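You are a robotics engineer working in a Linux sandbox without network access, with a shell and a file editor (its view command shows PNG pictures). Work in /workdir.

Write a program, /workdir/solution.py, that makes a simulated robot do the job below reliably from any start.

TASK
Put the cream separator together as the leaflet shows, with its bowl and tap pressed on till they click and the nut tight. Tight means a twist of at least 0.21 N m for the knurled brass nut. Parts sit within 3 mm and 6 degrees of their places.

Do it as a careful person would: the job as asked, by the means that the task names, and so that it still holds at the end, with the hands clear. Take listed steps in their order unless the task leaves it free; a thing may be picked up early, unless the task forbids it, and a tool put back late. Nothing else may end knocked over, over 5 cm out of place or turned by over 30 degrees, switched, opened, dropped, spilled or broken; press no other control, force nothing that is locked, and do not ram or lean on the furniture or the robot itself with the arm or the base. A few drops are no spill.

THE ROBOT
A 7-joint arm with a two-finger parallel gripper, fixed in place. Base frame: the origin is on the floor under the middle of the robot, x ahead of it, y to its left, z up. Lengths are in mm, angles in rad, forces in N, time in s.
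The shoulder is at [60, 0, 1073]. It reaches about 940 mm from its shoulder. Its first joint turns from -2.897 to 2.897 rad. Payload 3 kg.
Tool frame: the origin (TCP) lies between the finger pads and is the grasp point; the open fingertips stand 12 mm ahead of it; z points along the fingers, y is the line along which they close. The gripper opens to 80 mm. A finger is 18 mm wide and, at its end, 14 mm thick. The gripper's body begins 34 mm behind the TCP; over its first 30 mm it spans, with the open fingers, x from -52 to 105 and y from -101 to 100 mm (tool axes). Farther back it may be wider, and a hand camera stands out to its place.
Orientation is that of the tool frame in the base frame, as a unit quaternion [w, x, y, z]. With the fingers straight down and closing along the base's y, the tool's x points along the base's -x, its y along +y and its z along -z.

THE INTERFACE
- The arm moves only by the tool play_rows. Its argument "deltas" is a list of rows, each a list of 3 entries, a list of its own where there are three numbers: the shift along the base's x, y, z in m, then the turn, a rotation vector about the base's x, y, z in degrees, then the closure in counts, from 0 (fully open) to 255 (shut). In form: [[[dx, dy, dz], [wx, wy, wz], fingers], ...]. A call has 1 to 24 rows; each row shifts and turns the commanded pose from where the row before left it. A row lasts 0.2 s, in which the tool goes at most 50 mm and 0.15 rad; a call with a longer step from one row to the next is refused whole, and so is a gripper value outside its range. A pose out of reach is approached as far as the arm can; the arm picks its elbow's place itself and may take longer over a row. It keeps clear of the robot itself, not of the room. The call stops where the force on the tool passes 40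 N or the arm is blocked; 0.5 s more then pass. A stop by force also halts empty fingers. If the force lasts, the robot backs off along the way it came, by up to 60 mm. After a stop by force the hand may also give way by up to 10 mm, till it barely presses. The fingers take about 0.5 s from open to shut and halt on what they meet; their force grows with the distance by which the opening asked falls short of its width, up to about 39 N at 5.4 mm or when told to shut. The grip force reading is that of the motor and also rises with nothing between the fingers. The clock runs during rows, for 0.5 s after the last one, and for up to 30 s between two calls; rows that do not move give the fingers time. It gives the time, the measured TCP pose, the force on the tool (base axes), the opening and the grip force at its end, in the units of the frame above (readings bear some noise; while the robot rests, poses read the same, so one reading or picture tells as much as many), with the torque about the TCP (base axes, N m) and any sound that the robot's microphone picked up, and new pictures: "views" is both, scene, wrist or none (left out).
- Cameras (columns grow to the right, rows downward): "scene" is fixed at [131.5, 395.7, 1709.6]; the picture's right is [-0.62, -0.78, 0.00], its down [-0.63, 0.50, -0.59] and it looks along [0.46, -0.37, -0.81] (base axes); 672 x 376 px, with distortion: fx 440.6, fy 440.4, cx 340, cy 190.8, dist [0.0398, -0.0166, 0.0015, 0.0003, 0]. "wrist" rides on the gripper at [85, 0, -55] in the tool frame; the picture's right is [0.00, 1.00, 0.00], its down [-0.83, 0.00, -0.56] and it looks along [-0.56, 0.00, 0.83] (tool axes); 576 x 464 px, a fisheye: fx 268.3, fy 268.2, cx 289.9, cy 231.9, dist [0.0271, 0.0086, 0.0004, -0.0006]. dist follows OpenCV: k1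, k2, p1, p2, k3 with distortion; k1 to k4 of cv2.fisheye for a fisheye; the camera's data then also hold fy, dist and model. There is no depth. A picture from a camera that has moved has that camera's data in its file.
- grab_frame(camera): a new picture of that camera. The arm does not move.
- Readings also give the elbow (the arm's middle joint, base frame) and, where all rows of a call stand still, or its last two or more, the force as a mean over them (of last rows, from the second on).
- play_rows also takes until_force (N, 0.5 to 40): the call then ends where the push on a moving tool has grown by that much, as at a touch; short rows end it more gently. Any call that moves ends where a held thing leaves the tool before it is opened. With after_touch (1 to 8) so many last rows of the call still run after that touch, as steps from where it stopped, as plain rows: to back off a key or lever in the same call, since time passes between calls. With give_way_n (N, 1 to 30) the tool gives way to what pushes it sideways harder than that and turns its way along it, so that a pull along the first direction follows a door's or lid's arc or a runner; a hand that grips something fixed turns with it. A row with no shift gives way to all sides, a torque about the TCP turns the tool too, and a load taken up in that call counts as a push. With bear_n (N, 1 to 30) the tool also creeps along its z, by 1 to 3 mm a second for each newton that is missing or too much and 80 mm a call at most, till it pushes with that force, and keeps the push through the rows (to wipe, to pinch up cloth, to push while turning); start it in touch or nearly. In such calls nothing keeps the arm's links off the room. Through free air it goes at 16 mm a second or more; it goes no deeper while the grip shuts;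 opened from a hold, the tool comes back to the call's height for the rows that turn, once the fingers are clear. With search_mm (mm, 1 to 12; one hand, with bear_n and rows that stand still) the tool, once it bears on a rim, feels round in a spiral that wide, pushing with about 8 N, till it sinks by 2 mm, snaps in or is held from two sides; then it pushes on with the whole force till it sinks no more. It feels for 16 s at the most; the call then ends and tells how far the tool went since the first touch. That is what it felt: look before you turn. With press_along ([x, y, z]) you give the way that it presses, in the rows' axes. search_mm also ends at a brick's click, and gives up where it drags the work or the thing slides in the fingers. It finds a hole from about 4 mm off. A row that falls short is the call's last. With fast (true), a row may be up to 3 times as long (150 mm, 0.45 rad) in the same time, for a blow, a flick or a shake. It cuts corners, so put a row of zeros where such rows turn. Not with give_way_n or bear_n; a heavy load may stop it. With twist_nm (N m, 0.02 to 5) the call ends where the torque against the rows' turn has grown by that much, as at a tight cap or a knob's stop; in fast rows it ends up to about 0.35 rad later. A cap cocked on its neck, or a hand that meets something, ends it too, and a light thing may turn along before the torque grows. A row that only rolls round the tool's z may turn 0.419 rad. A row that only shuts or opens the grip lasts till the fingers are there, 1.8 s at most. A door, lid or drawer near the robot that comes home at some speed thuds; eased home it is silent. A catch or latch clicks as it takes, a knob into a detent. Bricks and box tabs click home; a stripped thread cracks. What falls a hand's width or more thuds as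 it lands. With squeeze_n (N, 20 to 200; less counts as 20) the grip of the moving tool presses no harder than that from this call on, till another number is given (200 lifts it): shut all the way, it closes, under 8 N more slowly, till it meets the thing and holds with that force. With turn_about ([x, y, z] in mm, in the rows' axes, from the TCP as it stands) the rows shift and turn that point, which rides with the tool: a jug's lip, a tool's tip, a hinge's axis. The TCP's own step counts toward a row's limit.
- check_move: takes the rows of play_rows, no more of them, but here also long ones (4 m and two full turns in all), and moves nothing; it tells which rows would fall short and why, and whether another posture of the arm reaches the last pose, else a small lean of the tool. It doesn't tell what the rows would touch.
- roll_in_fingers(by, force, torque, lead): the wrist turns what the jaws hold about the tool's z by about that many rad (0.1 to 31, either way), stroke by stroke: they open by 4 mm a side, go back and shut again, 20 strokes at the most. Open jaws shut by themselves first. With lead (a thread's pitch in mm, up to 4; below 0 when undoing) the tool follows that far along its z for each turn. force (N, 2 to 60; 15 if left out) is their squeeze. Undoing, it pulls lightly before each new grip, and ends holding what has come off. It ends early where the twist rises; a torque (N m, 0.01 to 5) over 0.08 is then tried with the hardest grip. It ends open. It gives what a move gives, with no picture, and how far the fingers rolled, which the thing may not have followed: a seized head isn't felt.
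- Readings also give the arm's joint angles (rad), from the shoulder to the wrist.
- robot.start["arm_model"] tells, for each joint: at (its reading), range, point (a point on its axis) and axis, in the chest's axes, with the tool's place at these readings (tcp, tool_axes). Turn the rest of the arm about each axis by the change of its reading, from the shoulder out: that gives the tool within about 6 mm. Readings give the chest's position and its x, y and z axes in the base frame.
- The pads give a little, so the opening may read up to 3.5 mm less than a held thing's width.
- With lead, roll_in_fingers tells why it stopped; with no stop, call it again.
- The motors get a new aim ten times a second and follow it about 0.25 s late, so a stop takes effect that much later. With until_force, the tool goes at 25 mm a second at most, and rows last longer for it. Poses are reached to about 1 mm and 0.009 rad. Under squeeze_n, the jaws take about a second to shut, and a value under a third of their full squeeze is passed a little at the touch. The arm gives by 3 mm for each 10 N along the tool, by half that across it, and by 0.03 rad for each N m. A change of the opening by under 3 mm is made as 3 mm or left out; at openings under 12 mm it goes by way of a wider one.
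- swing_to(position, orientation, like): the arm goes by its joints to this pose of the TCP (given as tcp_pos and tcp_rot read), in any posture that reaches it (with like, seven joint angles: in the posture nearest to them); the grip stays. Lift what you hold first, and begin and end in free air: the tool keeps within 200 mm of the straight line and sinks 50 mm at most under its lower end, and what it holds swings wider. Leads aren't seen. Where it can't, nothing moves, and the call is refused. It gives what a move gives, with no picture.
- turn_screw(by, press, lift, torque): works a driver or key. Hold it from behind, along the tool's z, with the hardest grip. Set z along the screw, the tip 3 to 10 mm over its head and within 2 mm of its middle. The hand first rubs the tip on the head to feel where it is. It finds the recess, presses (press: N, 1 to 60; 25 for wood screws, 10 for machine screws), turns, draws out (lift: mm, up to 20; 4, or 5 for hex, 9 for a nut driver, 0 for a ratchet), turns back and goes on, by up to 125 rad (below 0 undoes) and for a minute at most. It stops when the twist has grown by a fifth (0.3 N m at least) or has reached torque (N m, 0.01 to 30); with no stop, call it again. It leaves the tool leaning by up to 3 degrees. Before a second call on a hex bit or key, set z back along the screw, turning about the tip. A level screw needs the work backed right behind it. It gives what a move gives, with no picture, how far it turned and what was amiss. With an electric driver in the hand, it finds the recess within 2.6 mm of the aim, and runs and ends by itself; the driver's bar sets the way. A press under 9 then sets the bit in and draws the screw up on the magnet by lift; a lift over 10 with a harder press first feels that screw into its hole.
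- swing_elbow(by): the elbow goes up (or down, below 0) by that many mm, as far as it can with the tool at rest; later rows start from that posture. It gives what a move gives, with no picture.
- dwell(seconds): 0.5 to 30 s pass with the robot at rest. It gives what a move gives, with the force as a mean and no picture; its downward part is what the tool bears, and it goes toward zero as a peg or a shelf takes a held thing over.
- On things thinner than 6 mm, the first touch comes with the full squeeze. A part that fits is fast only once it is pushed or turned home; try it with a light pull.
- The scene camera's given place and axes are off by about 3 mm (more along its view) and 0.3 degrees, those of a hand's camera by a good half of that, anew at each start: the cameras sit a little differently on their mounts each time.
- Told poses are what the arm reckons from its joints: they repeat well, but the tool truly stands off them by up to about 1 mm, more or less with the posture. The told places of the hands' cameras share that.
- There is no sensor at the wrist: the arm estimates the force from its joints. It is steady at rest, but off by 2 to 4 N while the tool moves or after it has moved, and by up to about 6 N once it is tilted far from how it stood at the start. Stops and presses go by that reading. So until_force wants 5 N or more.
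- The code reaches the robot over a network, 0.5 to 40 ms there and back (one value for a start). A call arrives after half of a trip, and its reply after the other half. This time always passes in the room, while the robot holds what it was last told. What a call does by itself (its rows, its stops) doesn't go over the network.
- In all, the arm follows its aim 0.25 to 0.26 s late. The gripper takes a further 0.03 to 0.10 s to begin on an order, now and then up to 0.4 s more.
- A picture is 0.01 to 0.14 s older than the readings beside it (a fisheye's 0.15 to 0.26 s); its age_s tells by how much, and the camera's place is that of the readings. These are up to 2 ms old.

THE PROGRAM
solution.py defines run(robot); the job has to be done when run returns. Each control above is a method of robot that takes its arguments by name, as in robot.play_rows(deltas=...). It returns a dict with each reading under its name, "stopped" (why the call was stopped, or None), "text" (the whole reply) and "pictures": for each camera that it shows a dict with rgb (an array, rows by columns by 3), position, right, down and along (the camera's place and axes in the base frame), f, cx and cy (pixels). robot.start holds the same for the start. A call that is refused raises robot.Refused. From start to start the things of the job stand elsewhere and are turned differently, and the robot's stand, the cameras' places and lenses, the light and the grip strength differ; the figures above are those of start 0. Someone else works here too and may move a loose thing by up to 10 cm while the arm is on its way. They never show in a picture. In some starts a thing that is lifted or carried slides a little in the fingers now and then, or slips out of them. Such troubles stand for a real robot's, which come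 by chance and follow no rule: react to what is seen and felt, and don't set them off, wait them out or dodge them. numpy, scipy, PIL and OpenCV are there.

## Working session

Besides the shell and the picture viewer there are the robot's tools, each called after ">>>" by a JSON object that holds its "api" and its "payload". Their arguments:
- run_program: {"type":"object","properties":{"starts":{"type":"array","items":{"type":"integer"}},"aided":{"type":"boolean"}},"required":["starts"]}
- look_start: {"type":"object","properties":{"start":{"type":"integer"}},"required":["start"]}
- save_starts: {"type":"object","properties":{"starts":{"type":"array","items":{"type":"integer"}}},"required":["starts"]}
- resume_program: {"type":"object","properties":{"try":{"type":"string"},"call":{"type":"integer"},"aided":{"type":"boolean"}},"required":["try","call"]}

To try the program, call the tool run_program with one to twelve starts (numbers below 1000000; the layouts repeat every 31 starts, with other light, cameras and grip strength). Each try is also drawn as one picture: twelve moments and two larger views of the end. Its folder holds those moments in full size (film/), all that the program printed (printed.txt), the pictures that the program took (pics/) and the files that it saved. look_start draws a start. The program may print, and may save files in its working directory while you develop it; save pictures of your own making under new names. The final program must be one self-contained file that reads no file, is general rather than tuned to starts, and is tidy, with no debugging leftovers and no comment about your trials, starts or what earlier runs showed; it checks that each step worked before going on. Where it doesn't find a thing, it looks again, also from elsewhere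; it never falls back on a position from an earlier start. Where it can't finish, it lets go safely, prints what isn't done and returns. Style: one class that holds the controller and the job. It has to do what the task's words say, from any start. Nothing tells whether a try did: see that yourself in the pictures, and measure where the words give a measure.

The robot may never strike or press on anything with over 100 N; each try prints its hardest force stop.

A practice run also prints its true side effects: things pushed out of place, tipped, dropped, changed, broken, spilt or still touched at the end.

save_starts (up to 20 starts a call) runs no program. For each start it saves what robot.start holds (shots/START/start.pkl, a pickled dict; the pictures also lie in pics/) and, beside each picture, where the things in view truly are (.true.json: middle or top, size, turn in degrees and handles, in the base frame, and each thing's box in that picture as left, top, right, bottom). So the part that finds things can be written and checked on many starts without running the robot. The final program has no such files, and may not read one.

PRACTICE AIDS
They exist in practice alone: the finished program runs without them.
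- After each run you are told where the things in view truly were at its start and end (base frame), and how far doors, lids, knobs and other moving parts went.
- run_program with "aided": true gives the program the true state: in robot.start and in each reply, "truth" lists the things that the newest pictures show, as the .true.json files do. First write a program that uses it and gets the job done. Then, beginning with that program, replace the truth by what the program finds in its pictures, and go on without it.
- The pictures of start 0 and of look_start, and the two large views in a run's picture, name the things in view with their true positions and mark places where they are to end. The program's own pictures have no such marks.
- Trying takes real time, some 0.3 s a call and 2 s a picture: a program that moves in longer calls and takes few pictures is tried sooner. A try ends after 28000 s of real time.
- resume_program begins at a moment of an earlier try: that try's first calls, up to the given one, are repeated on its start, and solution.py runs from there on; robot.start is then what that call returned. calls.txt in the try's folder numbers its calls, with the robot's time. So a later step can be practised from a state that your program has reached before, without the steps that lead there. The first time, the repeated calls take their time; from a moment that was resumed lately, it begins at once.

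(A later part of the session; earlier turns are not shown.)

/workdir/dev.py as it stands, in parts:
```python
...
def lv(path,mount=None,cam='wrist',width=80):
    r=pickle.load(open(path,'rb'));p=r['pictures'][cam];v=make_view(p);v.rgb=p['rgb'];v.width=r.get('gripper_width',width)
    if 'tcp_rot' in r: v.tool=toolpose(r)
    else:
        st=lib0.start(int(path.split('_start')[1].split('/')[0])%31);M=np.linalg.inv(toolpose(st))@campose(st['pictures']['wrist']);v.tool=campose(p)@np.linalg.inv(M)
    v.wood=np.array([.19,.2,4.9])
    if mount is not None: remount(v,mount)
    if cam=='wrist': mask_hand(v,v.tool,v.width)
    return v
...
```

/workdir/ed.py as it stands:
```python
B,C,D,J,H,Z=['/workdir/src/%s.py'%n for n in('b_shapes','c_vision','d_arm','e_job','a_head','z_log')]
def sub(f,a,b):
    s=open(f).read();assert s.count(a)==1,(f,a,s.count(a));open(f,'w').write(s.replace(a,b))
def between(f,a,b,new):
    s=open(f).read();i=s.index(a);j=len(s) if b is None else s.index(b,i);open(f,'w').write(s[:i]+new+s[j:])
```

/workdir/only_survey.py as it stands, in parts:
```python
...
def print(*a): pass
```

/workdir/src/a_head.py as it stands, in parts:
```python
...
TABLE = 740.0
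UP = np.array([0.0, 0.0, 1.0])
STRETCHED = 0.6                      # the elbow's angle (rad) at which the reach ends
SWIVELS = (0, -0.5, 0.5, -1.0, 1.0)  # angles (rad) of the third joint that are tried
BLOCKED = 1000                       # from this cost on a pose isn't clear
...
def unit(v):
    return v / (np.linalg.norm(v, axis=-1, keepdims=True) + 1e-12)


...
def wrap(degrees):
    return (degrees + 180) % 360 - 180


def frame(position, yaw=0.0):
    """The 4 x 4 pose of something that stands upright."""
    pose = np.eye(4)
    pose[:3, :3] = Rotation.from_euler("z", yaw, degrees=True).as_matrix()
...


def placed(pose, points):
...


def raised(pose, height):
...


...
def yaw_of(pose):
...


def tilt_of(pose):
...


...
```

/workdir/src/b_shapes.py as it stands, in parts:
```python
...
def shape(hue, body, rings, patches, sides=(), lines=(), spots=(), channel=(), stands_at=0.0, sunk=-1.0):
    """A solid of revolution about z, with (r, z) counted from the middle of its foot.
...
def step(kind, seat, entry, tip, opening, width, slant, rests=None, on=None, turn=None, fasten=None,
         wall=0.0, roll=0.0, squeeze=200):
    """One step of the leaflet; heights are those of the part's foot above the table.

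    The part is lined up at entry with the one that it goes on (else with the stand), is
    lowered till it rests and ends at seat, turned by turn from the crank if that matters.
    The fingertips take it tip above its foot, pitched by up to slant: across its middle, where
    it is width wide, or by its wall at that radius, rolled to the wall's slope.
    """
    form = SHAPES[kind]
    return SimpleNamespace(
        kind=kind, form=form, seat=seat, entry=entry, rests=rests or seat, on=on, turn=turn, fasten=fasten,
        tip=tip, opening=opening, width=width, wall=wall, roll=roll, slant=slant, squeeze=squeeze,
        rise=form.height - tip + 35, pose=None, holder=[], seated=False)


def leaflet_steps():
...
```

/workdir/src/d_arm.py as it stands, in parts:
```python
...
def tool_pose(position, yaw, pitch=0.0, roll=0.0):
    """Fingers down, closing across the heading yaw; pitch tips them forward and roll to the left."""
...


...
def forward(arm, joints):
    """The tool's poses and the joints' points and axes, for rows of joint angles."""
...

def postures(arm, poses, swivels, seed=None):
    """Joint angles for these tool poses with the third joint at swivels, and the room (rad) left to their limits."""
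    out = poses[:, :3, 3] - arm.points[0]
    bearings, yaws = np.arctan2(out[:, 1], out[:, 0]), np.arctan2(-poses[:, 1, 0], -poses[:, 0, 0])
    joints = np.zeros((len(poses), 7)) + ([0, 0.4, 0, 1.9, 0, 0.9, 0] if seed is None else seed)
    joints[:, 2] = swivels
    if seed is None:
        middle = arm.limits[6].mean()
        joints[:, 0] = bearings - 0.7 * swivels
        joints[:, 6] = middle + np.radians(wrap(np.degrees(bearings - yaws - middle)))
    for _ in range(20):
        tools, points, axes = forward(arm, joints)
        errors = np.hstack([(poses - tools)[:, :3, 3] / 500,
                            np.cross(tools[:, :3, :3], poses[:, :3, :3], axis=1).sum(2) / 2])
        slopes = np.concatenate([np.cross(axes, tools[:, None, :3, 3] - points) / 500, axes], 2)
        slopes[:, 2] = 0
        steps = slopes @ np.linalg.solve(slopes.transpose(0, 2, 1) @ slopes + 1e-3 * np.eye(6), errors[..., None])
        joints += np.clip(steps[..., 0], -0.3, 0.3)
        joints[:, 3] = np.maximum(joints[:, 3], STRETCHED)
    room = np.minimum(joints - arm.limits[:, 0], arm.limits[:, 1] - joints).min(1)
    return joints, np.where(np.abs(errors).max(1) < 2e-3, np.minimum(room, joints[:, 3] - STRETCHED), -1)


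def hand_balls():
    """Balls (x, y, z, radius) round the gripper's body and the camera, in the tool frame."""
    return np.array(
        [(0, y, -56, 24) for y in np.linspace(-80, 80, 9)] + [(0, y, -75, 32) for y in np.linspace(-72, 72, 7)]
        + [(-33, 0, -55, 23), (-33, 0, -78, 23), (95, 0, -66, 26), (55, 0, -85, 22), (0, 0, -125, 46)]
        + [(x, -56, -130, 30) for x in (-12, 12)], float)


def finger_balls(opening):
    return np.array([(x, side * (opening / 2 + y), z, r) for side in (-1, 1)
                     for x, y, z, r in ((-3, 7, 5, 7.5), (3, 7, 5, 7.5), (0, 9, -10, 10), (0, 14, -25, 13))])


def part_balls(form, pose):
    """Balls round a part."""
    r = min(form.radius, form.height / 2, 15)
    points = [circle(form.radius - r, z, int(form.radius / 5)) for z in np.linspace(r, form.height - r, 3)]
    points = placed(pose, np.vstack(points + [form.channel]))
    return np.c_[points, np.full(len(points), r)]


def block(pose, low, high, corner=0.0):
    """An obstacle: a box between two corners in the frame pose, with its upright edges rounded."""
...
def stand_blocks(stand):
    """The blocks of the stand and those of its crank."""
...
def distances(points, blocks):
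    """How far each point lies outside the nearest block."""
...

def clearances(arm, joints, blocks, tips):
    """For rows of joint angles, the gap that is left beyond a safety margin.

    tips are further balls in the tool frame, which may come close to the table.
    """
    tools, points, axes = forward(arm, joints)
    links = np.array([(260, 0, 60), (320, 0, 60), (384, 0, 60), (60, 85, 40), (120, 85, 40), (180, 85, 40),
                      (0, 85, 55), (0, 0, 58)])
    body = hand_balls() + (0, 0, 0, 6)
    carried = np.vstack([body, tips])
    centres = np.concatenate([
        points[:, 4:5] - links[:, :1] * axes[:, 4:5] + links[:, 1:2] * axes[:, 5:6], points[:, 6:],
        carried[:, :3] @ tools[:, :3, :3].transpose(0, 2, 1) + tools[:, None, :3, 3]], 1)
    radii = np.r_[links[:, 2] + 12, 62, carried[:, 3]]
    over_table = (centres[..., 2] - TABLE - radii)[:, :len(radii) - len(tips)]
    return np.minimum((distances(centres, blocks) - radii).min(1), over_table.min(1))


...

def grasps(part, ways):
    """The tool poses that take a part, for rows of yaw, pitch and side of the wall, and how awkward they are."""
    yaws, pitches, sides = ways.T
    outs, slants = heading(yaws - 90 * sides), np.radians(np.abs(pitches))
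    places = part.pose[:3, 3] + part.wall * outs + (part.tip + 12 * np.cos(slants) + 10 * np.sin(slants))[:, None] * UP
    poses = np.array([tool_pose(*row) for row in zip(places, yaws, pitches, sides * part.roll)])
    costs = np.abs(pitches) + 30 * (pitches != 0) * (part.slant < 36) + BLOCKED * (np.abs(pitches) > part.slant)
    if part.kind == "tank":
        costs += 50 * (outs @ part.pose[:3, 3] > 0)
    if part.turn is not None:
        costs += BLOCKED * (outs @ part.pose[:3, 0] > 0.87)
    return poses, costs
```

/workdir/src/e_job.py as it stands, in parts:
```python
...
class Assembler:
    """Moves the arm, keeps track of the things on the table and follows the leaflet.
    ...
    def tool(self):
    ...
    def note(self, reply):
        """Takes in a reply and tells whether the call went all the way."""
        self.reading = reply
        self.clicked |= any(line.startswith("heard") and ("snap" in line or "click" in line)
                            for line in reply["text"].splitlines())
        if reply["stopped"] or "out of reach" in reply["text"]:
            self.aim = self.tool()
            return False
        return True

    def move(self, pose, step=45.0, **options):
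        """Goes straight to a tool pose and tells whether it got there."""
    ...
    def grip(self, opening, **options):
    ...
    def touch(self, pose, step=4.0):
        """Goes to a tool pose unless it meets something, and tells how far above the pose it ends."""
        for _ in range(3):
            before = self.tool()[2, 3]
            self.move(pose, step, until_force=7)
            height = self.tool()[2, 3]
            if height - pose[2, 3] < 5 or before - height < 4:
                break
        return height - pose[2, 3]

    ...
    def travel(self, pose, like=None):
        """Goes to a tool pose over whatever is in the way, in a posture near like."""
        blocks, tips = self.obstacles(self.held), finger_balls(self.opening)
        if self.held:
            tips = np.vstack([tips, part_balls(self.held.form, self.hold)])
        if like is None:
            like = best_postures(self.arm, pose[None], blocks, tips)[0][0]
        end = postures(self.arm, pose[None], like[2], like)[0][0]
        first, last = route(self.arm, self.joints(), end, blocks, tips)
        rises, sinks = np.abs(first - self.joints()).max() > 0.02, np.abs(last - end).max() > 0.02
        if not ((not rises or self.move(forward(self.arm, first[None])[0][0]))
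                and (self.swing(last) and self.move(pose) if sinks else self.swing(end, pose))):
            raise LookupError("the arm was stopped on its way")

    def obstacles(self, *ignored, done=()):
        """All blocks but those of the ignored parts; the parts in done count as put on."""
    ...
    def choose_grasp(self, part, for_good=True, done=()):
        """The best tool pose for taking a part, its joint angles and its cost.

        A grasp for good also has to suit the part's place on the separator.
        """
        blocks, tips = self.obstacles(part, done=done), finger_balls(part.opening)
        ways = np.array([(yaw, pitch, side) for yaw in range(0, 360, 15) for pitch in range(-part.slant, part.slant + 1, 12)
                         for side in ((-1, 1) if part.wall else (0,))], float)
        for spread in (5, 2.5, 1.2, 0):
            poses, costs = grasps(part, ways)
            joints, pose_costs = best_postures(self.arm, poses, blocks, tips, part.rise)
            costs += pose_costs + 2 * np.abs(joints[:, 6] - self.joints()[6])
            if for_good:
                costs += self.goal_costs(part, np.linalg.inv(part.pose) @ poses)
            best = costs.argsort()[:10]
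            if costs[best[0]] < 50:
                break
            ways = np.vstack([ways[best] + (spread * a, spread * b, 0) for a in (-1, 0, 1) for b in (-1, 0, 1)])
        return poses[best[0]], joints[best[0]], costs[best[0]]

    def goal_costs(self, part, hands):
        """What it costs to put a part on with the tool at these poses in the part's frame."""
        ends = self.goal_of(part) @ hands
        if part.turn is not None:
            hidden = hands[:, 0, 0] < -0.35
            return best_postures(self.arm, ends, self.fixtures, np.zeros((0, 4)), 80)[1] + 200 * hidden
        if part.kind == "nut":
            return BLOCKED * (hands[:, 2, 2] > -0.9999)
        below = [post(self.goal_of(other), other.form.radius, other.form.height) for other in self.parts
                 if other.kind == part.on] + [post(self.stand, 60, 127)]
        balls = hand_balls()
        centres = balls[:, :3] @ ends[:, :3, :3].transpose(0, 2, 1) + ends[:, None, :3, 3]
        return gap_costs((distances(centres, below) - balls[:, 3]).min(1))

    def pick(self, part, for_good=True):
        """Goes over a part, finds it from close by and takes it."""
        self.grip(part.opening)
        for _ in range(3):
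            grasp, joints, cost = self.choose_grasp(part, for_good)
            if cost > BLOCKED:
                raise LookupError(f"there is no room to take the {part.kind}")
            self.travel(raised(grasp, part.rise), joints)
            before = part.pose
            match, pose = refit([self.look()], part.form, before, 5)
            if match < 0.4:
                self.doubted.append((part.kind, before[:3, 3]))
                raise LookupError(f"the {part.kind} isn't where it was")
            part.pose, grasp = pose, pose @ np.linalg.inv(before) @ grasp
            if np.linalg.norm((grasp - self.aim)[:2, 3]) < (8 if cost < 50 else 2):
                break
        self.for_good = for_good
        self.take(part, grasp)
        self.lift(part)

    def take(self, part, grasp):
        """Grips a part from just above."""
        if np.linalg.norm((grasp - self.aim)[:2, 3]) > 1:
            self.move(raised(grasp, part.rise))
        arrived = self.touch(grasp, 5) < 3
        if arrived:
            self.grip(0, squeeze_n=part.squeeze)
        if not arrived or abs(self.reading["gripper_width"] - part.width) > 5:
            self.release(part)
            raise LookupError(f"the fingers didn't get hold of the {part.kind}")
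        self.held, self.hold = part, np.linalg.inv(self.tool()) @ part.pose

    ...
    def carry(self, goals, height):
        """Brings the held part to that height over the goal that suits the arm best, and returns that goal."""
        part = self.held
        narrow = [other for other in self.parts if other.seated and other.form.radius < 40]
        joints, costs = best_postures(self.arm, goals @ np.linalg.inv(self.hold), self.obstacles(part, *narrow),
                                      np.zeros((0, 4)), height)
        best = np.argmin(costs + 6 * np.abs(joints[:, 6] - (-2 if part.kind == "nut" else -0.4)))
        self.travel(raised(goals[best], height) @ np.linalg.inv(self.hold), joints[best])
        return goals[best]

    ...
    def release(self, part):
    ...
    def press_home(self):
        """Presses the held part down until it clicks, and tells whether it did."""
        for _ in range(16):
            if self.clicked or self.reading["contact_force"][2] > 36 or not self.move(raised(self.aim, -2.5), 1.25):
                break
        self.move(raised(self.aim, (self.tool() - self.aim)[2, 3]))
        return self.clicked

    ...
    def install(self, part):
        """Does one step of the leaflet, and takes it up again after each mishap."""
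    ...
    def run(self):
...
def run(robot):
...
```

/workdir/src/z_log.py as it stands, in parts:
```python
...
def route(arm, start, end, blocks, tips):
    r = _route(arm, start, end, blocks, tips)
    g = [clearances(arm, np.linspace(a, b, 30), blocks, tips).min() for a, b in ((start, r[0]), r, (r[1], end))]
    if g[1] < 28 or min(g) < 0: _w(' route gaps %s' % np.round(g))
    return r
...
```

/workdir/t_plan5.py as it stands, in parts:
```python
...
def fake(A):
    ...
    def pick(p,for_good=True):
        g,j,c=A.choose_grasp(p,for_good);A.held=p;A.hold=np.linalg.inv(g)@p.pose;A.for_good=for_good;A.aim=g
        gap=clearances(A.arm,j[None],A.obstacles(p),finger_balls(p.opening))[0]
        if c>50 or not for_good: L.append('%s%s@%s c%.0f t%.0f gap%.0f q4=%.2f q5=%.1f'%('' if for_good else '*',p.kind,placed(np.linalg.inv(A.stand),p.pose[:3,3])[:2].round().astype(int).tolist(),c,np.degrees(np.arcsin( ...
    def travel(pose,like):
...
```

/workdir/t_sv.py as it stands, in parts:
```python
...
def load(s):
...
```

View /workdir/tmp/a.png

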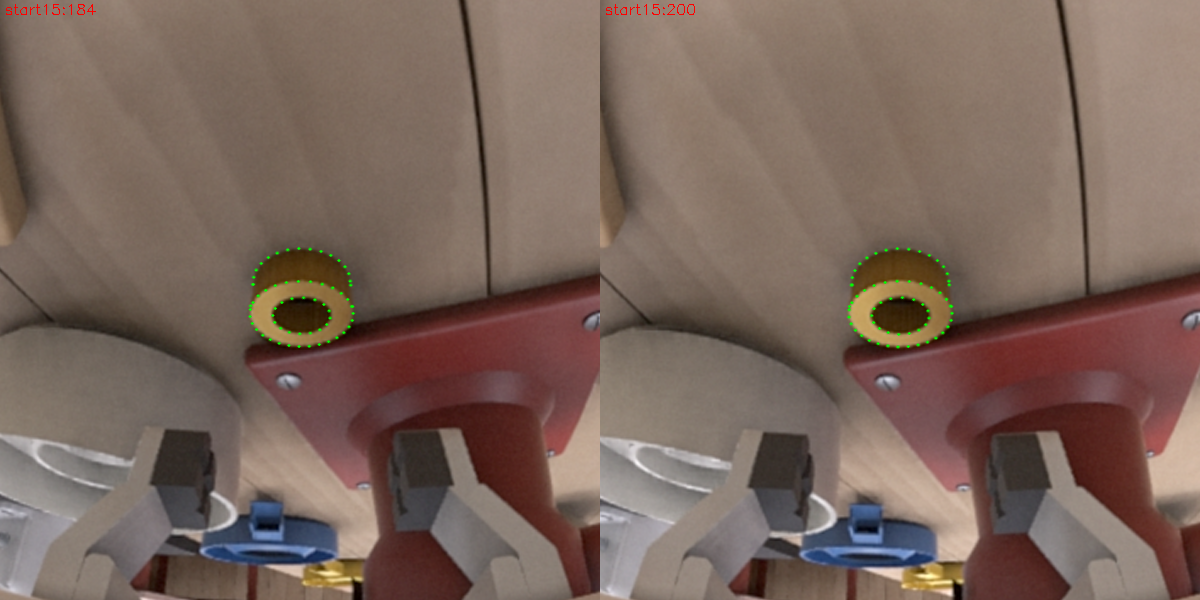

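```bash
cd /workdir && cp -r src tmp/src_019 && cat > tmp/e2.py <<'E'
import sys; sys.path.insert(0,'/workdir')
from ed import *
between(D,"def postures(","def hand_balls",'''def nudged(arm, joints, poses, locked=[]):
    """The joint angles after a step of least motion toward these tool poses, and whether they were there already."""
    tools, points, axes = forward(arm, joints)
    errors = np.hstack([(poses - tools)[:, :3, 3] / 500, np.cross(tools[:, :3, :3], poses[:, :3, :3], axis=1).sum(2) / 2])
    slopes = np.concatenate([np.cross(axes, tools[:, None, :3, 3] - points) / 500, axes], 2)
    slopes[:, locked] = 0
    steps = slopes @ np.linalg.solve(slopes.transpose(0, 2, 1) @ slopes + 1e-3 * np.eye(6), errors[..., None])
    joints = joints + np.clip(steps[..., 0], -0.3, 0.3)
    joints[:, 3] = np.maximum(joints[:, 3], STRETCHED)
    return joints, np.abs(errors).max(1) < 2e-3


def room_left(arm, joints):
    """How far (rad) rows of joint angles are from their limits."""
    return np.minimum(np.minimum(joints - arm.limits[:, 0], arm.limits[:, 1] - joints).min(1), joints[:, 3] - STRETCHED)


def postures(arm, poses, swivels):
    """Joint angles for these tool poses with the third joint at swivels, and the room left."""
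    out = poses[:, :3, 3] - arm.points[0]
    bearings, yaws = np.arctan2(out[:, 1], out[:, 0]), np.arctan2(-poses[:, 1, 0], -poses[:, 0, 0])
    joints, middle = np.tile([0, 0.4, 0, 1.9, 0, 0.9, 0], (len(poses), 1)), arm.limits[6].mean()
    joints[:, 0], joints[:, 2] = bearings - 0.7 * swivels, swivels
    joints[:, 6] = middle + np.radians(wrap(np.degrees(bearings - yaws - middle)))
    for _ in range(20):
        joints, there = nudged(arm, joints, poses, [2])
    return joints, np.where(there, room_left(arm, joints), -1)


def glide(arm, joints, poses):
    """The joint angles at which straight moves to these tool poses end, and the least room on the way."""
    ways, room = poses - forward(arm, joints)[0], np.inf
    for left in (*np.linspace(0.9, 0, 10), 0, 0):
        joints, there = nudged(arm, joints, poses - left * ways)
        room = np.minimum(room, room_left(arm, joints))
    return joints, np.where(there, room, -1)


''')
between(D,"def finger_balls(","def part_balls",'''def finger_balls(opening):
    """Balls round the fingers, with small ones at the corners of their tips."""
    balls = [(x, y, 10, 2) for x in (-7.5, 7.5) for y in (2, 12.5)] + [(0, 7, 3, 8), (0, 9, -10, 10), (0, 14, -25, 13)]
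    return np.array([(x, side * (opening / 2 + y), z, r) for side in (-1, 1) for x, y, z, r in balls])


''')
between(D,"def clearances(","def grasps(",'''def ball_gaps(poses, balls, blocks):
    """The gap between the blocks and balls that ride with these poses."""
    centres = balls[:, :3] @ poses[:, :3, :3].transpose(0, 2, 1) + poses[:, None, :3, 3]
    return (distances(centres, blocks) - balls[:, 3]).min(1)


def clearances(arm, joints, blocks):
    """For rows of joint angles, the gap round the forearm and the hand that is left beyond a safety margin."""
    tools, points, axes = forward(arm, joints)
    links = np.array([(260, 0, 60), (320, 0, 60), (384, 0, 60), (60, 85, 40), (120, 85, 40), (180, 85, 40),
                      (0, 85, 55), (0, 0, 58)])
    centres = np.concatenate([points[:, 4:5] - links[:, :1] * axes[:, 4:5] + links[:, 1:2] * axes[:, 5:6], points[:, 6:]], 1)
    blocks = blocks + [block(frame(0 * UP), (-2000, -2000, 0), (2000, 2000, TABLE))]
    return np.minimum((distances(centres, blocks) - np.r_[links[:, 2], 50]).min(1) - 12, ball_gaps(tools, hand_balls(), blocks) - 6)


def gap_costs(gaps):
    """What it costs to come that close; up to 8 mm of the safety margin may be used."""
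    return np.maximum(20 - gaps, 0) ** 2 / 15 + 20 * np.maximum(-gaps, 0) + BLOCKED * (gaps < -8)


def best_postures(arm, poses, blocks, rise=0.0):
    """The best joint angles for each tool pose, and their cost; the tool can also rise from there."""
    swivels = np.repeat(SWIVELS, len(poses))
    poses = np.tile(poses, (len(SWIVELS), 1, 1))
    joints, room = postures(arm, poses, swivels)
    gaps, reached = np.full(len(poses), -99.0), room > 0.015
    if reached.any():
        room[reached] = np.minimum(room[reached], glide(arm, joints[reached], raised(poses[reached], rise))[1])
        gaps[reached] = np.where(room[reached] > 0.015, clearances(arm, joints[reached], blocks), -99)
    costs = (8 * np.abs(swivels) + 5 * np.abs(joints[:, 4]) + 40 * np.maximum(0.4 - room, 0)
             + 600 * np.maximum(0.1 - room, 0) + gap_costs(gaps)).reshape(len(SWIVELS), -1)
    best, index = costs.argmin(0), np.arange(costs.shape[1])
    return joints.reshape(len(SWIVELS), -1, 7)[best, index], costs[best, index]


def overhead(arm, joints, height):
    """The posture to which the tool rises at that height, drawn in or out as far as the reach needs."""
    pose = forward(arm, joints[None])[0][0]
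    inward = -unit((pose[:3, 3] - arm.points[0]) * (1, 1, 0))
    poses = np.array([frame(inward * pull) @ raised(pose, height - pose[2, 3]) for pull in sorted(range(-100, 300, 20), key=abs)])
    options, room = glide(arm, np.tile(joints, (len(poses), 1)), poses)
    return options[np.argmax(np.minimum(room, 0.1) + np.minimum(options[:, 3], STRETCHED + 0.25) - (room < 0))]


def route(arm, start, end, blocks, tips):
    """The lowest clear way from one posture to another, as the two postures between which the arm swings.

    tips are the balls round the fingers and what they hold.
    """
    def gaps(a, b, count):
        path = np.linspace(a, b, count)
        return np.minimum(clearances(arm, path, blocks), ball_gaps(forward(arm, path)[0], tips, blocks))

    def lack(a, b, count, margin):
        return np.maximum(margin - gaps(a, b, count), 0).sum()

    if not lack(start, end, 60, 50):
        return start, end
    options, near = [], np.minimum(gaps(start, end, 2) - 1, 15)
    for height in np.arange(min(forward(arm, np.array([start, end]))[0][:, 2, 3].max(), 1290), 1300, 30):
        first, last = overhead(arm, start, height), overhead(arm, end, height)
        options.append((lack(start, first, 12, near[0]) + lack(first, last, 50, 30) + lack(last, end, 12, near[1]), first, last))
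        if not options[-1][0]:
            break
    return min(options, key=lambda option: option[0])[1:]


''')
sub(J,"""            if height - pose[2, 3] < 5 or before - height < 4:""","""            if height - pose[2, 3] < 5 or before - height < 4 or "was blocked" in self.reading["text"]:""")
sub(J,"""            like = best_postures(self.arm, pose[None], blocks, tips)[0][0]
        end = postures(self.arm, pose[None], like[2], like)[0][0]
""","""            like = best_postures(self.arm, pose[None], blocks)[0][0]
        end = glide(self.arm, like[None], pose[None])[0][0]
""")
sub(J,"in a posture near like.","on the straight way to the posture like.")
sub(J,"""            joints, pose_costs = best_postures(self.arm, poses, blocks, tips, part.rise)
            costs += pose_costs + 2 * np.abs(joints[:, 6] - self.joints()[6])
""","""            joints, pose_costs = best_postures(self.arm, poses, blocks, part.rise)
            costs += pose_costs + gap_costs(4 * ball_gaps(poses, tips, blocks) - 6) + 2 * np.abs(joints[:, 6] - self.joints()[6])
            costs += 60 * sum((np.abs(poses - failed) < (0.35, 0.35, 0.15, 20)).all((1, 2)) for failed in part.failed)
""")
sub(J,"best_postures(self.arm, ends, self.fixtures, np.zeros((0, 4)), 80)","best_postures(self.arm, ends, self.fixtures, 80)")
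between(J,"        balls = hand_balls()\n        centres","    def pick(","        return gap_costs(ball_gaps(ends, hand_balls(), below))\n\n")
sub(J,"""self.obstacles(part, *narrow),
                                      np.zeros((0, 4)), height)""","""self.obstacles(part, *narrow), height)""")
sub(J,"""            self.release(part)
            raise LookupError(f"the fingers didn't""","""            part.failed.append(grasp)
            self.release(part)
            raise LookupError(f"the fingers didn't""")
sub(B,"holder=[], seated=False","holder=[], failed=[], seated=False")
sub(Z,"g = [clearances(arm, np.linspace(a, b, 30), blocks, tips).min()","g = [min(clearances(arm, np.linspace(a, b, 30), blocks).min(), ball_gaps(forward(arm, np.linspace(a, b, 30))[0], tips, blocks).min())")
E
python3 tmp/e2.py; cat t_sv.py
```

```text
from vf import *
NM={'white cone disc':'white disc','red top disc':'red disc','separator bowl hood':'hood','blue skim milk spout':'blue spout','yellow cream spout':'yellow spout','white float chamber':'chamber','orange float':'float','separator milk tank':'tank','separator bowl base':'base','knurled brass nut':'nut','black milk tap':'tap'}
def offline(s,run=None):
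    run=run or [r for r in ('018_start%d'%s,'017_start%d'%s,'014_start%d'%s) if os.path.exists('runs/'+r)][0]
    V,F=load_run(run);ns=sorted(V);A=Assembler(SimpleNamespace(start=lib0.start(s%31)));it=iter(ns)
    def lf(*a):
        v=getview(run,V,next(it));v.wide=True;v.wood=A.wood;return v
    A.look_from=lf;A.survey();return A,len(ns)-len(list(it))
def load(s):
    A=Assembler(SimpleNamespace(start=lib0.start(s%31)));vars(A).update(pickle.load(open('tmp/sv_%d.pkl'%s,'rb')))
    for p in A.parts: p.form=SHAPES[p.kind]
    return A
if __name__=='__main__':
  for s in map(int,sys.argv[1:]):
    t0=time.time();A,n=offline(s);line=''
    pickle.dump({k:v for k,v in vars(A).items() if k not in('robot','reading','look_from')},open('tmp/sv_%d.pkl'%s,'wb'))
    worst=0
    for t in lib0.truth(s):
        if t['name'] not in NM: continue
        k=NM[t['name']];c=np.array(t['centre'][:2]);ps=[p.pose for p in A.parts if p.kind==k and p.pose is not None]
        if 'spout' in k:
            e=np.linalg.norm(placed(ps[0],np.array([28.5 if 'blue' in k else 35,0,0]))[:2]-c);line+=' %s %.0f/%.2f'%(k[:4],(yaw_of(ps[0])-t['yaw'])%180-90,refit(A.views,SHAPES[k],ps[0])[0])
        else: e=min(np.linalg.norm(p[:2,3]-c) for p in ps) if ps else 999
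        if e>5: line+=' !!%s %.0f'%(k,e)
        worst=max(worst,e)
    print(s,'views',n,'stand',A.stand[:2,3].round(),round(yaw_of(A.stand)),'worst %.1f'%worst,line,'%.0fs'%(time.time()-t0),flush=True)
```

```bash
cd /workdir && cat > t_kin.py <<'E'
from t_sv import *
import dev, copy, io, contextlib
G=Assembler.run.__globals__
class Refused(Exception): pass
class Fake:
    Refused=Refused
    def __init__(s,A): s.A=A;s.q=A.joints();s.w=80;s.L=[];s.worst=(99,'');s.room=(9,'');s.tip=(99,'');s.what='';s.travelling=False;s.T=forward(A.arm,s.q[None])[0][0];s.motion=0
    def reply(s,text='',stopped=None):
        T=forward(s.A.arm,s.q[None])[0][0]
        return {'tcp_pos':T[:3,3].tolist(),'tcp_rot':np.roll(Rotation.from_matrix(T[:3,:3]).as_quat(),1).tolist(),'joint angles':s.q.tolist(),'gripper_width':s.w,'text':text,'stopped':stopped,'contact_force':[0,0,0]}
    def check(s,path):
        A=s.A;narrow=[o for o in A.parts if o.seated and o.form.radius<40 and not s.travelling];bl=A.obstacles(A.held,s.part,*narrow)
        g=clearances(A.arm,path,bl).min();s.worst=min(s.worst,(g,s.what+('/t' if s.travelling else '')));s.room=min(s.room,(room_left(A.arm,path).min(),s.what))
        s.motion+=np.abs(np.diff(path,axis=0)).max(1).sum()
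        if s.travelling:
            tips=finger_balls(A.opening)
            if A.held: tips=np.vstack([tips,part_balls(A.held.form,A.hold)])
            s.tip=min(s.tip,(ball_gaps(forward(A.arm,path)[0],tips,A.obstacles(A.held,*([s.last] if s.last else []))).min(),s.what))
    def play_rows(s,deltas,**k):
        path=[s.q]
        for d,w,g in deltas:
            T=s.T.copy();T[:3,3]+=1000*np.array(d);T[:3,:3]=Rotation.from_rotvec(w,degrees=True).as_matrix()@T[:3,:3]
            q=s.q[None]
            for _ in range(4): q,ok=nudged(s.A.arm,q,T[None])
            if not ok[0] or room_left(s.A.arm,q)[0]<-0.001:
                s.L.append('REACH(%s)'%s.what);s.T=forward(s.A.arm,s.q[None])[0][0];return s.reply('out of reach')
            s.q=q[0];s.T=T;path.append(s.q)
        s.w=80*(1-g/255) if g<255 else s.part.width
        s.check(np.array(path));return s.reply()
    def swing_to(s,position,orientation,like):
        T=frame(position);T[:3,:3]=Rotation.from_quat(np.roll(orientation,-1)).as_matrix();q=np.array([like])
        for _ in range(6): q,ok=nudged(s.A.arm,q,T[None])
        if not ok[0] or room_left(s.A.arm,q)[0]<0: s.L.append('REFUSED(%s)'%s.what);raise Refused()
        s.check(np.linspace(s.q,q[0],30));s.q=q[0];s.T=T;return s.reply()
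def rig(A):
    A.reading=dict(A.reading);A.reading['joint angles']=best_postures(A.arm,tool_pose((450,0,1080),0)[None],[])[0][0].tolist()
    R=A.robot=Fake(A);A.reading=R.reply();A.aim=A.tool();R.last=None
    A.look=lambda wide=False:None;A.measure_held=lambda:0;A.press_home=A.tighten=lambda:True;A.find_parts=lambda:0
    def sits(p,goal,slack=0): p.pose=goal;R.last=p;return True
    A.sits=sits
    def touch(pose,step=4): A.move(pose,20);return 0
    A.touch=touch
    tr,cg,pk,sa=A.travel,A.choose_grasp,A.pick,A.set_aside
    def travel(*a):
        R.travelling=True
        try: tr(*a)
        finally: R.travelling=False
    def pick(p,for_good=True):
        R.part=p;R.what='pick '+p.kind;A.grip(p.opening);g,j,c=cg(p,for_good)
        if c>60 or not for_good: R.L.append('%s%s@%s c%.0f t%.0f'%('' if for_good else '*',p.kind,placed(np.linalg.inv(A.stand),p.pose[:3,3])[:2].round().astype(int).tolist(),c,np.degrees(np.arcsin(-g[2,0]))))
        pk(p,for_good);R.what='carry '+p.kind
    def set_aside(p): sa(p);R.last=p;R.L.append('->%s'%placed(np.linalg.inv(A.stand),p.pose[:3,3])[:2].round().astype(int).tolist())
    A.travel=travel;A.pick=pick;A.set_aside=set_aside;return R
def fresh(s):
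    A=load(s);f,A.crank=stand_blocks(A.stand);A.fixtures=f+[b for b in A.fixtures if b.half[2]>100]
    new=leaflet_steps()
    for a,b in zip(new,A.parts): a.pose,a.holder=b.pose,b.holder
    A.parts=new;return A
def play(A,name):
    t0=time.time();R=rig(A);G['refit']=lambda v,f,p,play=3:(1,p);out=io.StringIO()
    with contextlib.redirect_stdout(out):
        try:
            for p in A.parts: R.part=p;A.install(p)
        except RuntimeError as e: R.L.append('FAILED %s'%e)
    print(name,'%.0fs'%(time.time()-t0),'arm %.0f %s | tips %.0f %s | room %.2f %s | motion %.0f |'%(*R.worst,*R.tip,*R.room,R.motion),' '.join(R.L[:14]),out.getvalue().split('\n')[0],flush=True)
if __name__=='__main__':
  for s in map(int,sys.argv[1:]): play(fresh(s),s)
E
(python3 t_kin.py $(seq 0 2 30) > tmp/k0.txt 2>&1 &) ; python3 t_kin.py $(seq 1 2 30) > tmp/k1.txt 2>&1; sleep 30; sort -n tmp/k0.txt tmp/k1.txt | cut -c1-330
```

```text
0 13s arm -1 pick nut | tips 5 pick yellow spout | room 0.24 pick hood | motion 50 |  
1 18s arm 2 carry float/t | tips 5 pick yellow spout | room 0.09 pick nut | motion 53 | *nut@[185, 328] c35 t-12 ->[0, 460] 
2 12s arm 4 pick white disc | tips 5 pick yellow spout | room 0.23 carry white disc | motion 53 |  
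3 12s arm 4 pick float | tips 5 pick yellow spout | room 0.28 pick chamber | motion 49 |  
4 13s arm 4 pick red disc | tips 5 pick yellow spout | room 0.26 carry base | motion 54 |  
5 11s arm 4 pick white disc | tips 5 pick yellow spout | room 0.18 pick base | motion 53 |  
6 12s arm 2 pick chamber | tips 4 carry chamber | room 0.32 pick chamber | motion 50 |  
7 14s arm 3 pick float | tips 5 pick yellow spout | room 0.10 pick base | motion 56 | *nut@[10, 289] c27 t-12 ->[-140, -240] 
8 16s arm 4 pick white disc | tips 5 pick yellow spout | room 0.32 pick float | motion 52 |  
9 19s arm 4 carry nut | tips 5 pick yellow spout | room 0.28 pick chamber | motion 60 | *nut@[79, 423] c32 t-24 ->[80, -220] 
10 13s arm 4 pick white disc | tips 5 pick yellow spout | room 0.28 carry hood | motion 52 |  
11 17s arm 4 pick white disc | tips 5 pick yellow spout | room 0.26 pick float | motion 53 | *float@[104, -165] c34 t24 ->[-200, -260] *nut@[33, 448] c14 t12 ->[-80, -220] 
12 14s arm 4 pick white disc | tips 5 pick yellow spout | room 0.24 pick base | motion 49 |  
13 16s arm -5 pick float | tips 5 pick yellow spout | room 0.03 pick nut | motion 51 | *float@[142, -55] c197 t-16 ->[-200, 460] 
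14 17s arm 4 pick white disc | tips 14 carry red disc | room 0.33 pick blue spout | motion 29 | REFUSED(pick blue spout) REACH(pick blue spout) REACH(pick blue spout) REACH(pick blue spout) REACH(pick blue spout) REACH(pick blue spout) REACH(pick blue spout) REACH(pick blue spout) REACH(pick blue spout) REACH(pick blue spout) RE
15 14s arm 0 carry nut | tips 5 pick yellow spout | room 0.06 pick blue spout | motion 58 | *nut@[-36, 95] c65 t24 ->[80, 220] REACH(carry float) Trying again, as the arm was stopped on its way.
16 19s arm 4 pick white disc | tips 5 pick yellow spout | room 0.22 pick tap | motion 49 |  
17 15s arm -1 carry float | tips 5 pick yellow spout | room 0.17 pick float | motion 50 | *float@[145, -156] c39 t24 ->[20, 320] 
18 14s arm 2 pick nut | tips 5 pick yellow spout | room 0.11 carry blue spout | motion 59 |  
19 26s arm 4 pick red disc | tips 5 pick yellow spout | room 0.01 pick yellow spout | motion 64 | *nut@[-42, 480] c49 t-27 ->[0, 240] REFUSED(pick yellow spout) REACH(pick yellow spout) REFUSED(pick yellow spout) REACH(pick yellow spout) REFUSED(pick yellow spout) REACH(pick yellow spout) REFUSED(pick yellow spout) REACH(pick ye
20 36s arm 1 pick base | tips 5 pick yellow spout | room 0.11 pick base | motion 39 | base@[169, 335] c81 t39 *nut@[153, 182] c34 t-24 ->[-20, 240] float@[149, 31] c3025 t41 float@[149, 31] c3025 t41 float@[149, 31] c3025 t41 float@[149, 31] c3025 t41 float@[149, 31] c3025 t41 float@[149, 31] c3025 t41 float@[149, 31] c3025 t41 
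21 18s arm 4 pick white disc | tips 5 pick yellow spout | room 0.12 pick tap | motion 55 |  
22 21s arm 4 pick white disc | tips 5 pick yellow spout | room 0.27 carry tap | motion 51 |  
23 16s arm -1 pick float | tips 5 pick yellow spout | room 0.12 pick float | motion 53 | *float@[128, -69] c70 t-13 ->[-200, -320] 
24 31s arm 4 pick white disc | tips 5 pick yellow spout | room 0.14 pick base | motion 40 | float@[146, -23] c1442 t-37 float@[146, -23] c1442 t-37 float@[146, -23] c1442 t-37 float@[146, -23] c1442 t-37 float@[146, -23] c1442 t-37 float@[146, -23] c1442 t-37 float@[146, -23] c1442 t-37 float@[146, -23] c1442 t-37 FAILED the flo
25 24s arm 4 pick red disc | tips -7 carry chamber | room 0.24 pick hood | motion 45 |  
26 17s arm -18 pick float/t | tips 5 pick yellow spout | room 0.31 pick tap | motion 52 |  
27 19s arm 4 pick red disc | tips 5 pick yellow spout | room 0.29 carry white disc | motion 51 |  
28 15s arm -4 carry nut | tips 5 pick yellow spout | room 0.11 carry nut | motion 52 | *nut@[-88, 492] c17 t-12 ->[-60, -460] 
29 15s arm 4 pick red disc | tips -2 carry chamber | room 0.37 carry tap | motion 51 |  
30 12s arm -10 pick float | tips 5 pick yellow spout | room 0.17 pick tap | motion 51 |  
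```

```bash
cd /workdir && cat > t_kd.py <<'E'
from t_kin import *
np.set_printoptions(suppress=True,precision=2,linewidth=200)
s=int(sys.argv[1]);kind=sys.argv[2];A=fresh(s);ro=G['route'];cg=A.choose_grasp
def r2(arm,a,b,bl,tips):
    r=ro(arm,a,b,bl,tips)
    if kind in A.robot.what:
        print(A.robot.what)
        for q in (a,*r,b): print('  ',q,forward(arm,q[None])[0][0,:3,3].round(),'room %.2f'%room_left(arm,q[None])[0])
        for x,y in ((a,r[0]),r,(r[1],b)): P=np.linspace(x,y,12);print('     ',clearances(arm,P,bl).round(),ball_gaps(forward(arm,P)[0],tips,bl).round())
    return r
def c2(p,*a,**k):
    r=cg(p,*a,**k)
    if p.kind in kind or kind in p.kind: print('grasp',p.kind,a[:1],placed(np.linalg.inv(A.stand),p.pose[:3,3]).round(),r[0][:3,3].round(),'yaw %.0f tilt %.0f'%(yaw_of(r[0]),180-tilt_of(r[0])),r[1],'%.0f'%r[2])
    return r
G['route']=r2;A.choose_grasp=c2;play(A,s)
E
python3 t_kd.py 14 blue | head -14 | cut -c1-220; python3 t_kd.py 19 yellow | head -12 | cut -c1-220;  python3 t_kd.py 26 float | cut -c1-220; python3 t_kd.py 30 float | cut -c1-220;  python3 t_kd.py 15 float | cut -c1-220
```

```text
14 23s arm 4 pick white disc | tips 14 carry red disc | room 0.33 pick blue spout | motion 29 | REFUSED(pick blue spout) REACH(pick blue spout) REACH(pick blue spout) REACH(pick blue spout) REACH(pick blue spout) REACH(p
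19 17s arm 4 pick red disc | tips 5 pick yellow spout | room 0.01 pick yellow spout | motion 64 | *nut@[-42, 480] c49 t-27 ->[0, 240] REFUSED(pick yellow spout) REACH(pick yellow spout) REFUSED(pick yellow spout) REACH(p
26 19s arm -18 pick float/t | tips 5 pick yellow spout | room 0.31 pick tap | motion 52 |  grasp float (True,) [  27. -140.    0.] [607. -40. 765.] yaw -120 tilt 12 [-1.21  1.05  1.    2.14 -1.22  0.65 -0.45] 33
30 19s arm -10 pick float | tips 5 pick yellow spout | room 0.17 pick tap | motion 51 |  grasp float (True,) [   8. -126.    0.] [646. 256. 765.] yaw -45 tilt 12 [-0.48  1.19  1.    1.69 -0.94  0.97 -1.51] 39
15 19s arm 0 carry nut | tips 5 pick yellow spout | room 0.06 pick blue spout | motion 58 | *nut@[-36, 95] c65 t24 ->[80, 220] REACH(carry float) grasp float (True,) [  24. -145.    0.] [505.  55. 763.] yaw 150 tilt 0 [-
```

```bash
cd /workdir && sed -i 's/^    if kind in A.robot.what:/    if kind in A.robot.what and PR:/; s/^s=int/import functools,builtins;print=functools.partial(builtins.print,file=sys.stderr);PR=1\ns=int/' t_kd.py; for a in "14 blue" "19 yellow"; do python3 t_kd.py $a 2>&1 | head -11 | cut -c1-220; done; for a in "26 float" "30 float" "15 float"; do python3 t_kd.py $a 2>&1 | cut -c1-220 | head -20; done
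```

```text
grasp blue spout (True,) [-173. -153.    0.] [276.  99. 772.] yaw 30 tilt 0 [ 1.16  0.43 -1.    2.95 -1.45 -0.36 -2.02] 35
grasp blue spout (True,) [-173. -153.    0.] [276.  99. 772.] yaw 30 tilt 0 [ 1.16  0.43 -1.    2.95 -1.45 -0.36 -2.02] 35
grasp blue spout (True,) [-173. -153.    0.] [276.  99. 772.] yaw 30 tilt 0 [ 1.16  0.43 -1.    2.95 -1.45 -0.36 -2.02] 35
pick blue spout
   [ 0.45 -0.1  -0.    2.47 -0.    0.77 -2.  ] [479. 200. 971.] room 0.56
   [ 0.45 -0.26  0.    2.31  0.    1.1  -2.  ] [ 479.  200. 1091.] room 0.73
   [ 2.    0.73 -2.05  2.29 -2.48 -1.31 -0.9 ] [ 349.  132. 1091.] room -0.73
   [ 1.47  0.41 -1.31  2.84 -1.99 -0.43 -1.45] [276.  99. 813.] room 0.14
      [ 79.  89. 100. 111. 121. 132. 143. 154. 165. 177. 188. 199.] [ 41.  51.  62.  73.  83.  94. 105. 116. 127. 139. 150. 161.]
      [199. 171. 146. 128. 111.  91.  70.  61.  69.  99. 154. 208.] [161. 139. 135. 142. 142. 128. 105.  76.  54.  71. 115. 191.]
      [208. 175. 144. 114.  86.  61.  40.  26.  24.  32.  32.  42.] [191. 161. 136. 117. 107. 103.  97. 101.  87.  67.  50.  35.]
grasp yellow spout (True,) [-159. -379.    0.] [ 270. -109.  770.] yaw 120 tilt 0 [-1.22  0.44  1.    2.95  1.41 -0.38 -0.62] 42
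grasp yellow spout (True,) [-159. -379.    0.] [ 270. -109.  770.] yaw 120 tilt 0 [-1.22  0.44  1.    2.95  1.41 -0.38 -0.62] 42
grasp yellow spout (True,) [-159. -379.    0.] [ 270. -109.  770.] yaw 120 tilt 0 [-1.22  0.44  1.    2.95  1.41 -0.38 -0.62] 42
pick yellow spout
   [ 0.65 -0.04 -0.    2.52  0.    0.66  1.85] [425. 278. 932.] room 0.23
   [ 0.65 -0.2  -0.    2.43  0.    0.91  1.85] [ 425.  278. 1022.] room 0.23
   [-2.14  0.74  2.07  2.53  2.43 -1.14 -1.67] [ 306. -127. 1022.] room -0.56
   [-1.52  0.41  1.31  2.85  1.99 -0.43 -1.21] [ 270. -109.  813.] room 0.14
      [ 40.  48.  56.  64.  72.  80.  88.  96. 105. 113. 121. 130.] [ 5. 11. 18. 26. 34. 42. 51. 59. 67. 75. 84. 92.]
      [130. 100.  73.  68.  58.  68.  52.  58.  80. 125. 173. 220.] [ 92.  63.  37.  44.  83. 107.  60.  56.  67.  92. 136. 202.]
      [220. 193. 168. 144. 122. 102.  85.  71.  60.  53.  50.  51.] [202. 177. 155. 135. 119. 108. 101.  90.  73.  59.  46.  35.]
grasp float (True,) [  27. -140.    0.] [607. -40. 765.] yaw -120 tilt 12 [-1.21  1.05  1.    2.14 -1.22  0.65 -0.45] 33
grasp float (True,) [  27. -140.    0.] [607. -40. 765.] yaw -120 tilt 12 [-1.21  1.05  1.    2.14 -1.22  0.65 -0.45] 36
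grasp float (True,) [  27. -140.    0.] [607. -40. 765.] yaw -120 tilt 12 [-1.21  1.05  1.    2.14 -1.22  0.65 -0.45] 33
grasp float (True,) [  27. -140.    0.] [607. -40. 765.] yaw -120 tilt 12 [-1.21  1.05  1.    2.14 -1.22  0.65 -0.45] 33
grasp float (True,) [  27. -140.    0.] [607. -40. 765.] yaw -120 tilt 12 [-1.21  1.05  1.    2.14 -1.22  0.65 -0.45] 33
pick float
   [ 0.19  0.04 -0.    2.24 -0.    0.86 -0.33] [579. 100. 992.] room 0.80
   [ 0.19 -0.11 -0.    1.93 -0.    1.32 -0.33] [ 579.  100. 1172.] room 1.11
   [-1.63  0.78  1.88  1.92 -0.6   1.36 -0.67] [ 607.  -40. 1172.] room 0.95
   [-1.28  0.99  1.11  2.18 -1.14  0.71 -0.48] [607. -40. 811.] room 0.74
      [ 70.  86. 101. 117. 134. 150. 166. 183. 200. 216. 233. 250.] [ 32.  48.  63.  79.  96. 112. 128. 145. 162. 178. 195. 212.]
      [250. 204. 160. 122.  93.  75.  70.  80. 105. 144. 197. 255.] [212. 168. 128.  92.  62.  43.  37.  44.  68. 107. 159. 222.]
      [255. 226. 195. 165. 135. 106.  78.  55.  39.  13.  -4. -18.] [222. 196. 171. 147. 125. 107.  96.  89.  83.  71.  67.  35.]
carry float
   [-1.26  0.95  1.08  2.18 -1.1   0.68 -0.5 ] [607. -40. 811.] room 0.78
   [-1.64  0.72  1.9   1.85 -0.54  1.41 -0.7 ] [ 607.  -40. 1203.] room 0.96
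   [ 0.17 -0.23 -0.01  2.04  0.08  1.14 -0.38] [ 579.  100. 1203.] room 1.00
   [ 0.18 -0.03 -0.    2.39  0.13  0.59 -0.44] [579. 100. 993.] room 0.65
      [-18.  -1.  20.  44.  64.  91. 122. 154. 187. 220. 253. 285.] [ 62.  66.  64.  82. 102. 109. 122. 141. 163. 188. 213. 240.]
      [285. 225. 173. 133. 109. 100. 106. 126. 157. 194. 236. 271.] [240. 173. 120.  82.  60.  53.  59.  78. 107. 145. 187. 230.]
grasp float (True,) [   8. -126.    0.] [646. 256. 765.] yaw -45 tilt 12 [-0.48  1.19  1.    1.69 -0.94  0.97 -1.51] 39
grasp float (True,) [   8. -126.    0.] [646. 256. 766.] yaw -30 tilt 24 [-0.43  1.25  1.    1.52 -0.71  1.16 -1.93] 37
grasp float (True,) [   8. -126.    0.] [646. 256. 765.] yaw -45 tilt 12 [-0.48  1.19  1.    1.69 -0.94  0.97 -1.51] 39
grasp float (True,) [   8. -126.    0.] [646. 256. 765.] yaw -45 tilt 12 [-0.48  1.19  1.    1.69 -0.94  0.97 -1.51] 39
grasp float (True,) [   8. -126.    0.] [646. 256. 765.] yaw -45 tilt 12 [-0.48  1.19  1.    1.69 -0.94  0.97 -1.51] 39
pick float
   [ 0.6   0.23  0.    1.99  0.    0.93 -0.44] [551. 339. 992.] room 1.05
   [ 0.6   0.12  0.    1.81  0.    1.21 -0.44] [ 551.  339. 1112.] room 1.21
   [-0.62  0.81  1.42  1.5  -0.59  1.51 -1.57] [ 646.  256. 1112.] room 0.90
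   [-0.52  1.12  1.06  1.72 -0.9   1.02 -1.51] [646. 256. 811.] room 0.60
      [ 70.  81.  91. 102. 113. 124. 135. 146. 157. 168. 179. 190.] [ 32.  43.  53.  64.  75.  86.  97. 108. 119. 130. 141. 152.]
      [190. 162. 137. 116.  99.  88.  86.  92. 106. 130. 162. 200.] [152. 125. 101.  80.  64.  55.  52.  57.  69.  92. 123. 164.]
      [200. 176. 152. 129. 105.  83.  63.  46.  26.   8.  -3. -10.] [164. 142. 122. 103.  88.  79.  72.  63.  56.  51.  48.  35.]
carry float
   [-0.52  1.12  1.06  1.72 -0.89  1.02 -1.51] [646. 256. 811.] room 0.61
   [-0.62  0.81  1.41  1.5  -0.59  1.51 -1.58] [ 646.  256. 1113.] room 0.90
   [ 0.6   0.02 -0.01  2.    0.09  0.94 -0.42] [ 551.  339. 1113.] room 1.04
   [ 0.6   0.15 -0.01  2.15  0.13  0.65 -0.46] [551. 339. 993.] room 0.89
      [-10.  -3.   8.  27.  46.  63.  84. 106. 129. 153. 177. 201.] [ 49.  50.  57.  62.  65.  67.  68.  76.  90. 108. 128. 149.]
      [201. 161. 128. 105.  90.  85.  88.  99. 117. 138. 162. 183.] [149. 108.  78.  57.  44.  38.  40.  49.  65.  87. 112. 140.]
grasp float (True,) [  24. -145.    0.] [505.  55. 763.] yaw 150 tilt 0 [-0.52  0.5   0.5   2.47 -0.81  0.32  1.24] 28
grasp float (True,) [  24. -145.    0.] [505.  55. 763.] yaw -30 tilt 0 [-0.52  0.5   0.5   2.47 -0.81  0.32 -1.91] 26
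grasp float (True,) [  24. -145.    0.] [505.  55. 763.] yaw -30 tilt 0 [-0.52  0.5   0.5   2.47 -0.81  0.32 -1.91] 29
grasp float (True,) [  24. -145.    0.] [505.  55. 763.] yaw -30 tilt 0 [-0.52  0.5   0.5   2.47 -0.81  0.32 -1.91] 29
grasp float (True,) [  24. -145.    0.] [505.  55. 763.] yaw -30 tilt 0 [-0.52  0.5   0.5   2.47 -0.81  0.32 -1.91] 29
pick float
   [ 0.44 -0.14 -0.    2.45 -0.    0.83 -0.34] [480. 200. 992.] room 0.59
   [ 0.44 -0.14 -0.    2.45 -0.    0.83 -0.34] [480. 200. 992.] room 0.59
   [-0.86 -0.33  0.98  2.49  0.36  0.87 -2.77] [505.  55. 992.] room 0.54
   [-0.66  0.37  0.68  2.53 -0.63  0.39 -2.04] [505.  55. 809.] room 0.51
      [70. 70. 70. 70. 70. 70. 70. 70. 70. 70. 70. 70.] [32. 32. 32. 32. 32. 32. 32. 32. 32. 32. 32. 32.]
      [70. 76. 81. 85. 87. 90. 92. 90. 89. 88. 86. 78.] [32. 38. 43. 47. 50. 52. 54. 57. 59. 62. 65. 71.]
      [78. 71. 64. 58. 53. 48. 43. 36. 31. 25. 14.  4.] [71. 76. 82. 86. 86. 88. 73. 57. 46. 43. 49. 35.]
carry float
   [-0.76  0.41  0.77  2.51 -0.72  0.43 -1.98] [505.  55. 809.] room 0.52
   [-0.95 -0.46  1.04  2.45  0.47  1.   -2.86] [ 505.   55. 1021.] room 0.59
   [ 0.44 -0.18 -0.    2.41 -0.    0.91 -0.43] [ 480.  200. 1021.] room 0.62
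   [ 0.44 -0.14 -0.    2.45 -0.    0.83 -0.43] [480. 200. 991.] room 0.59
      [  4.  20.  35.  44.  53.  62.  69.  75.  82.  90.  97. 105.] [ 62.  45.  33.  38.  54.  74.  94. 109. 104.  97.  91.  85.]
      [105. 118. 123. 127. 131. 132. 130. 127. 122. 116. 108.  99.] [85. 83. 83. 84. 83. 83. 82. 79. 74. 67. 59. 50.]
```

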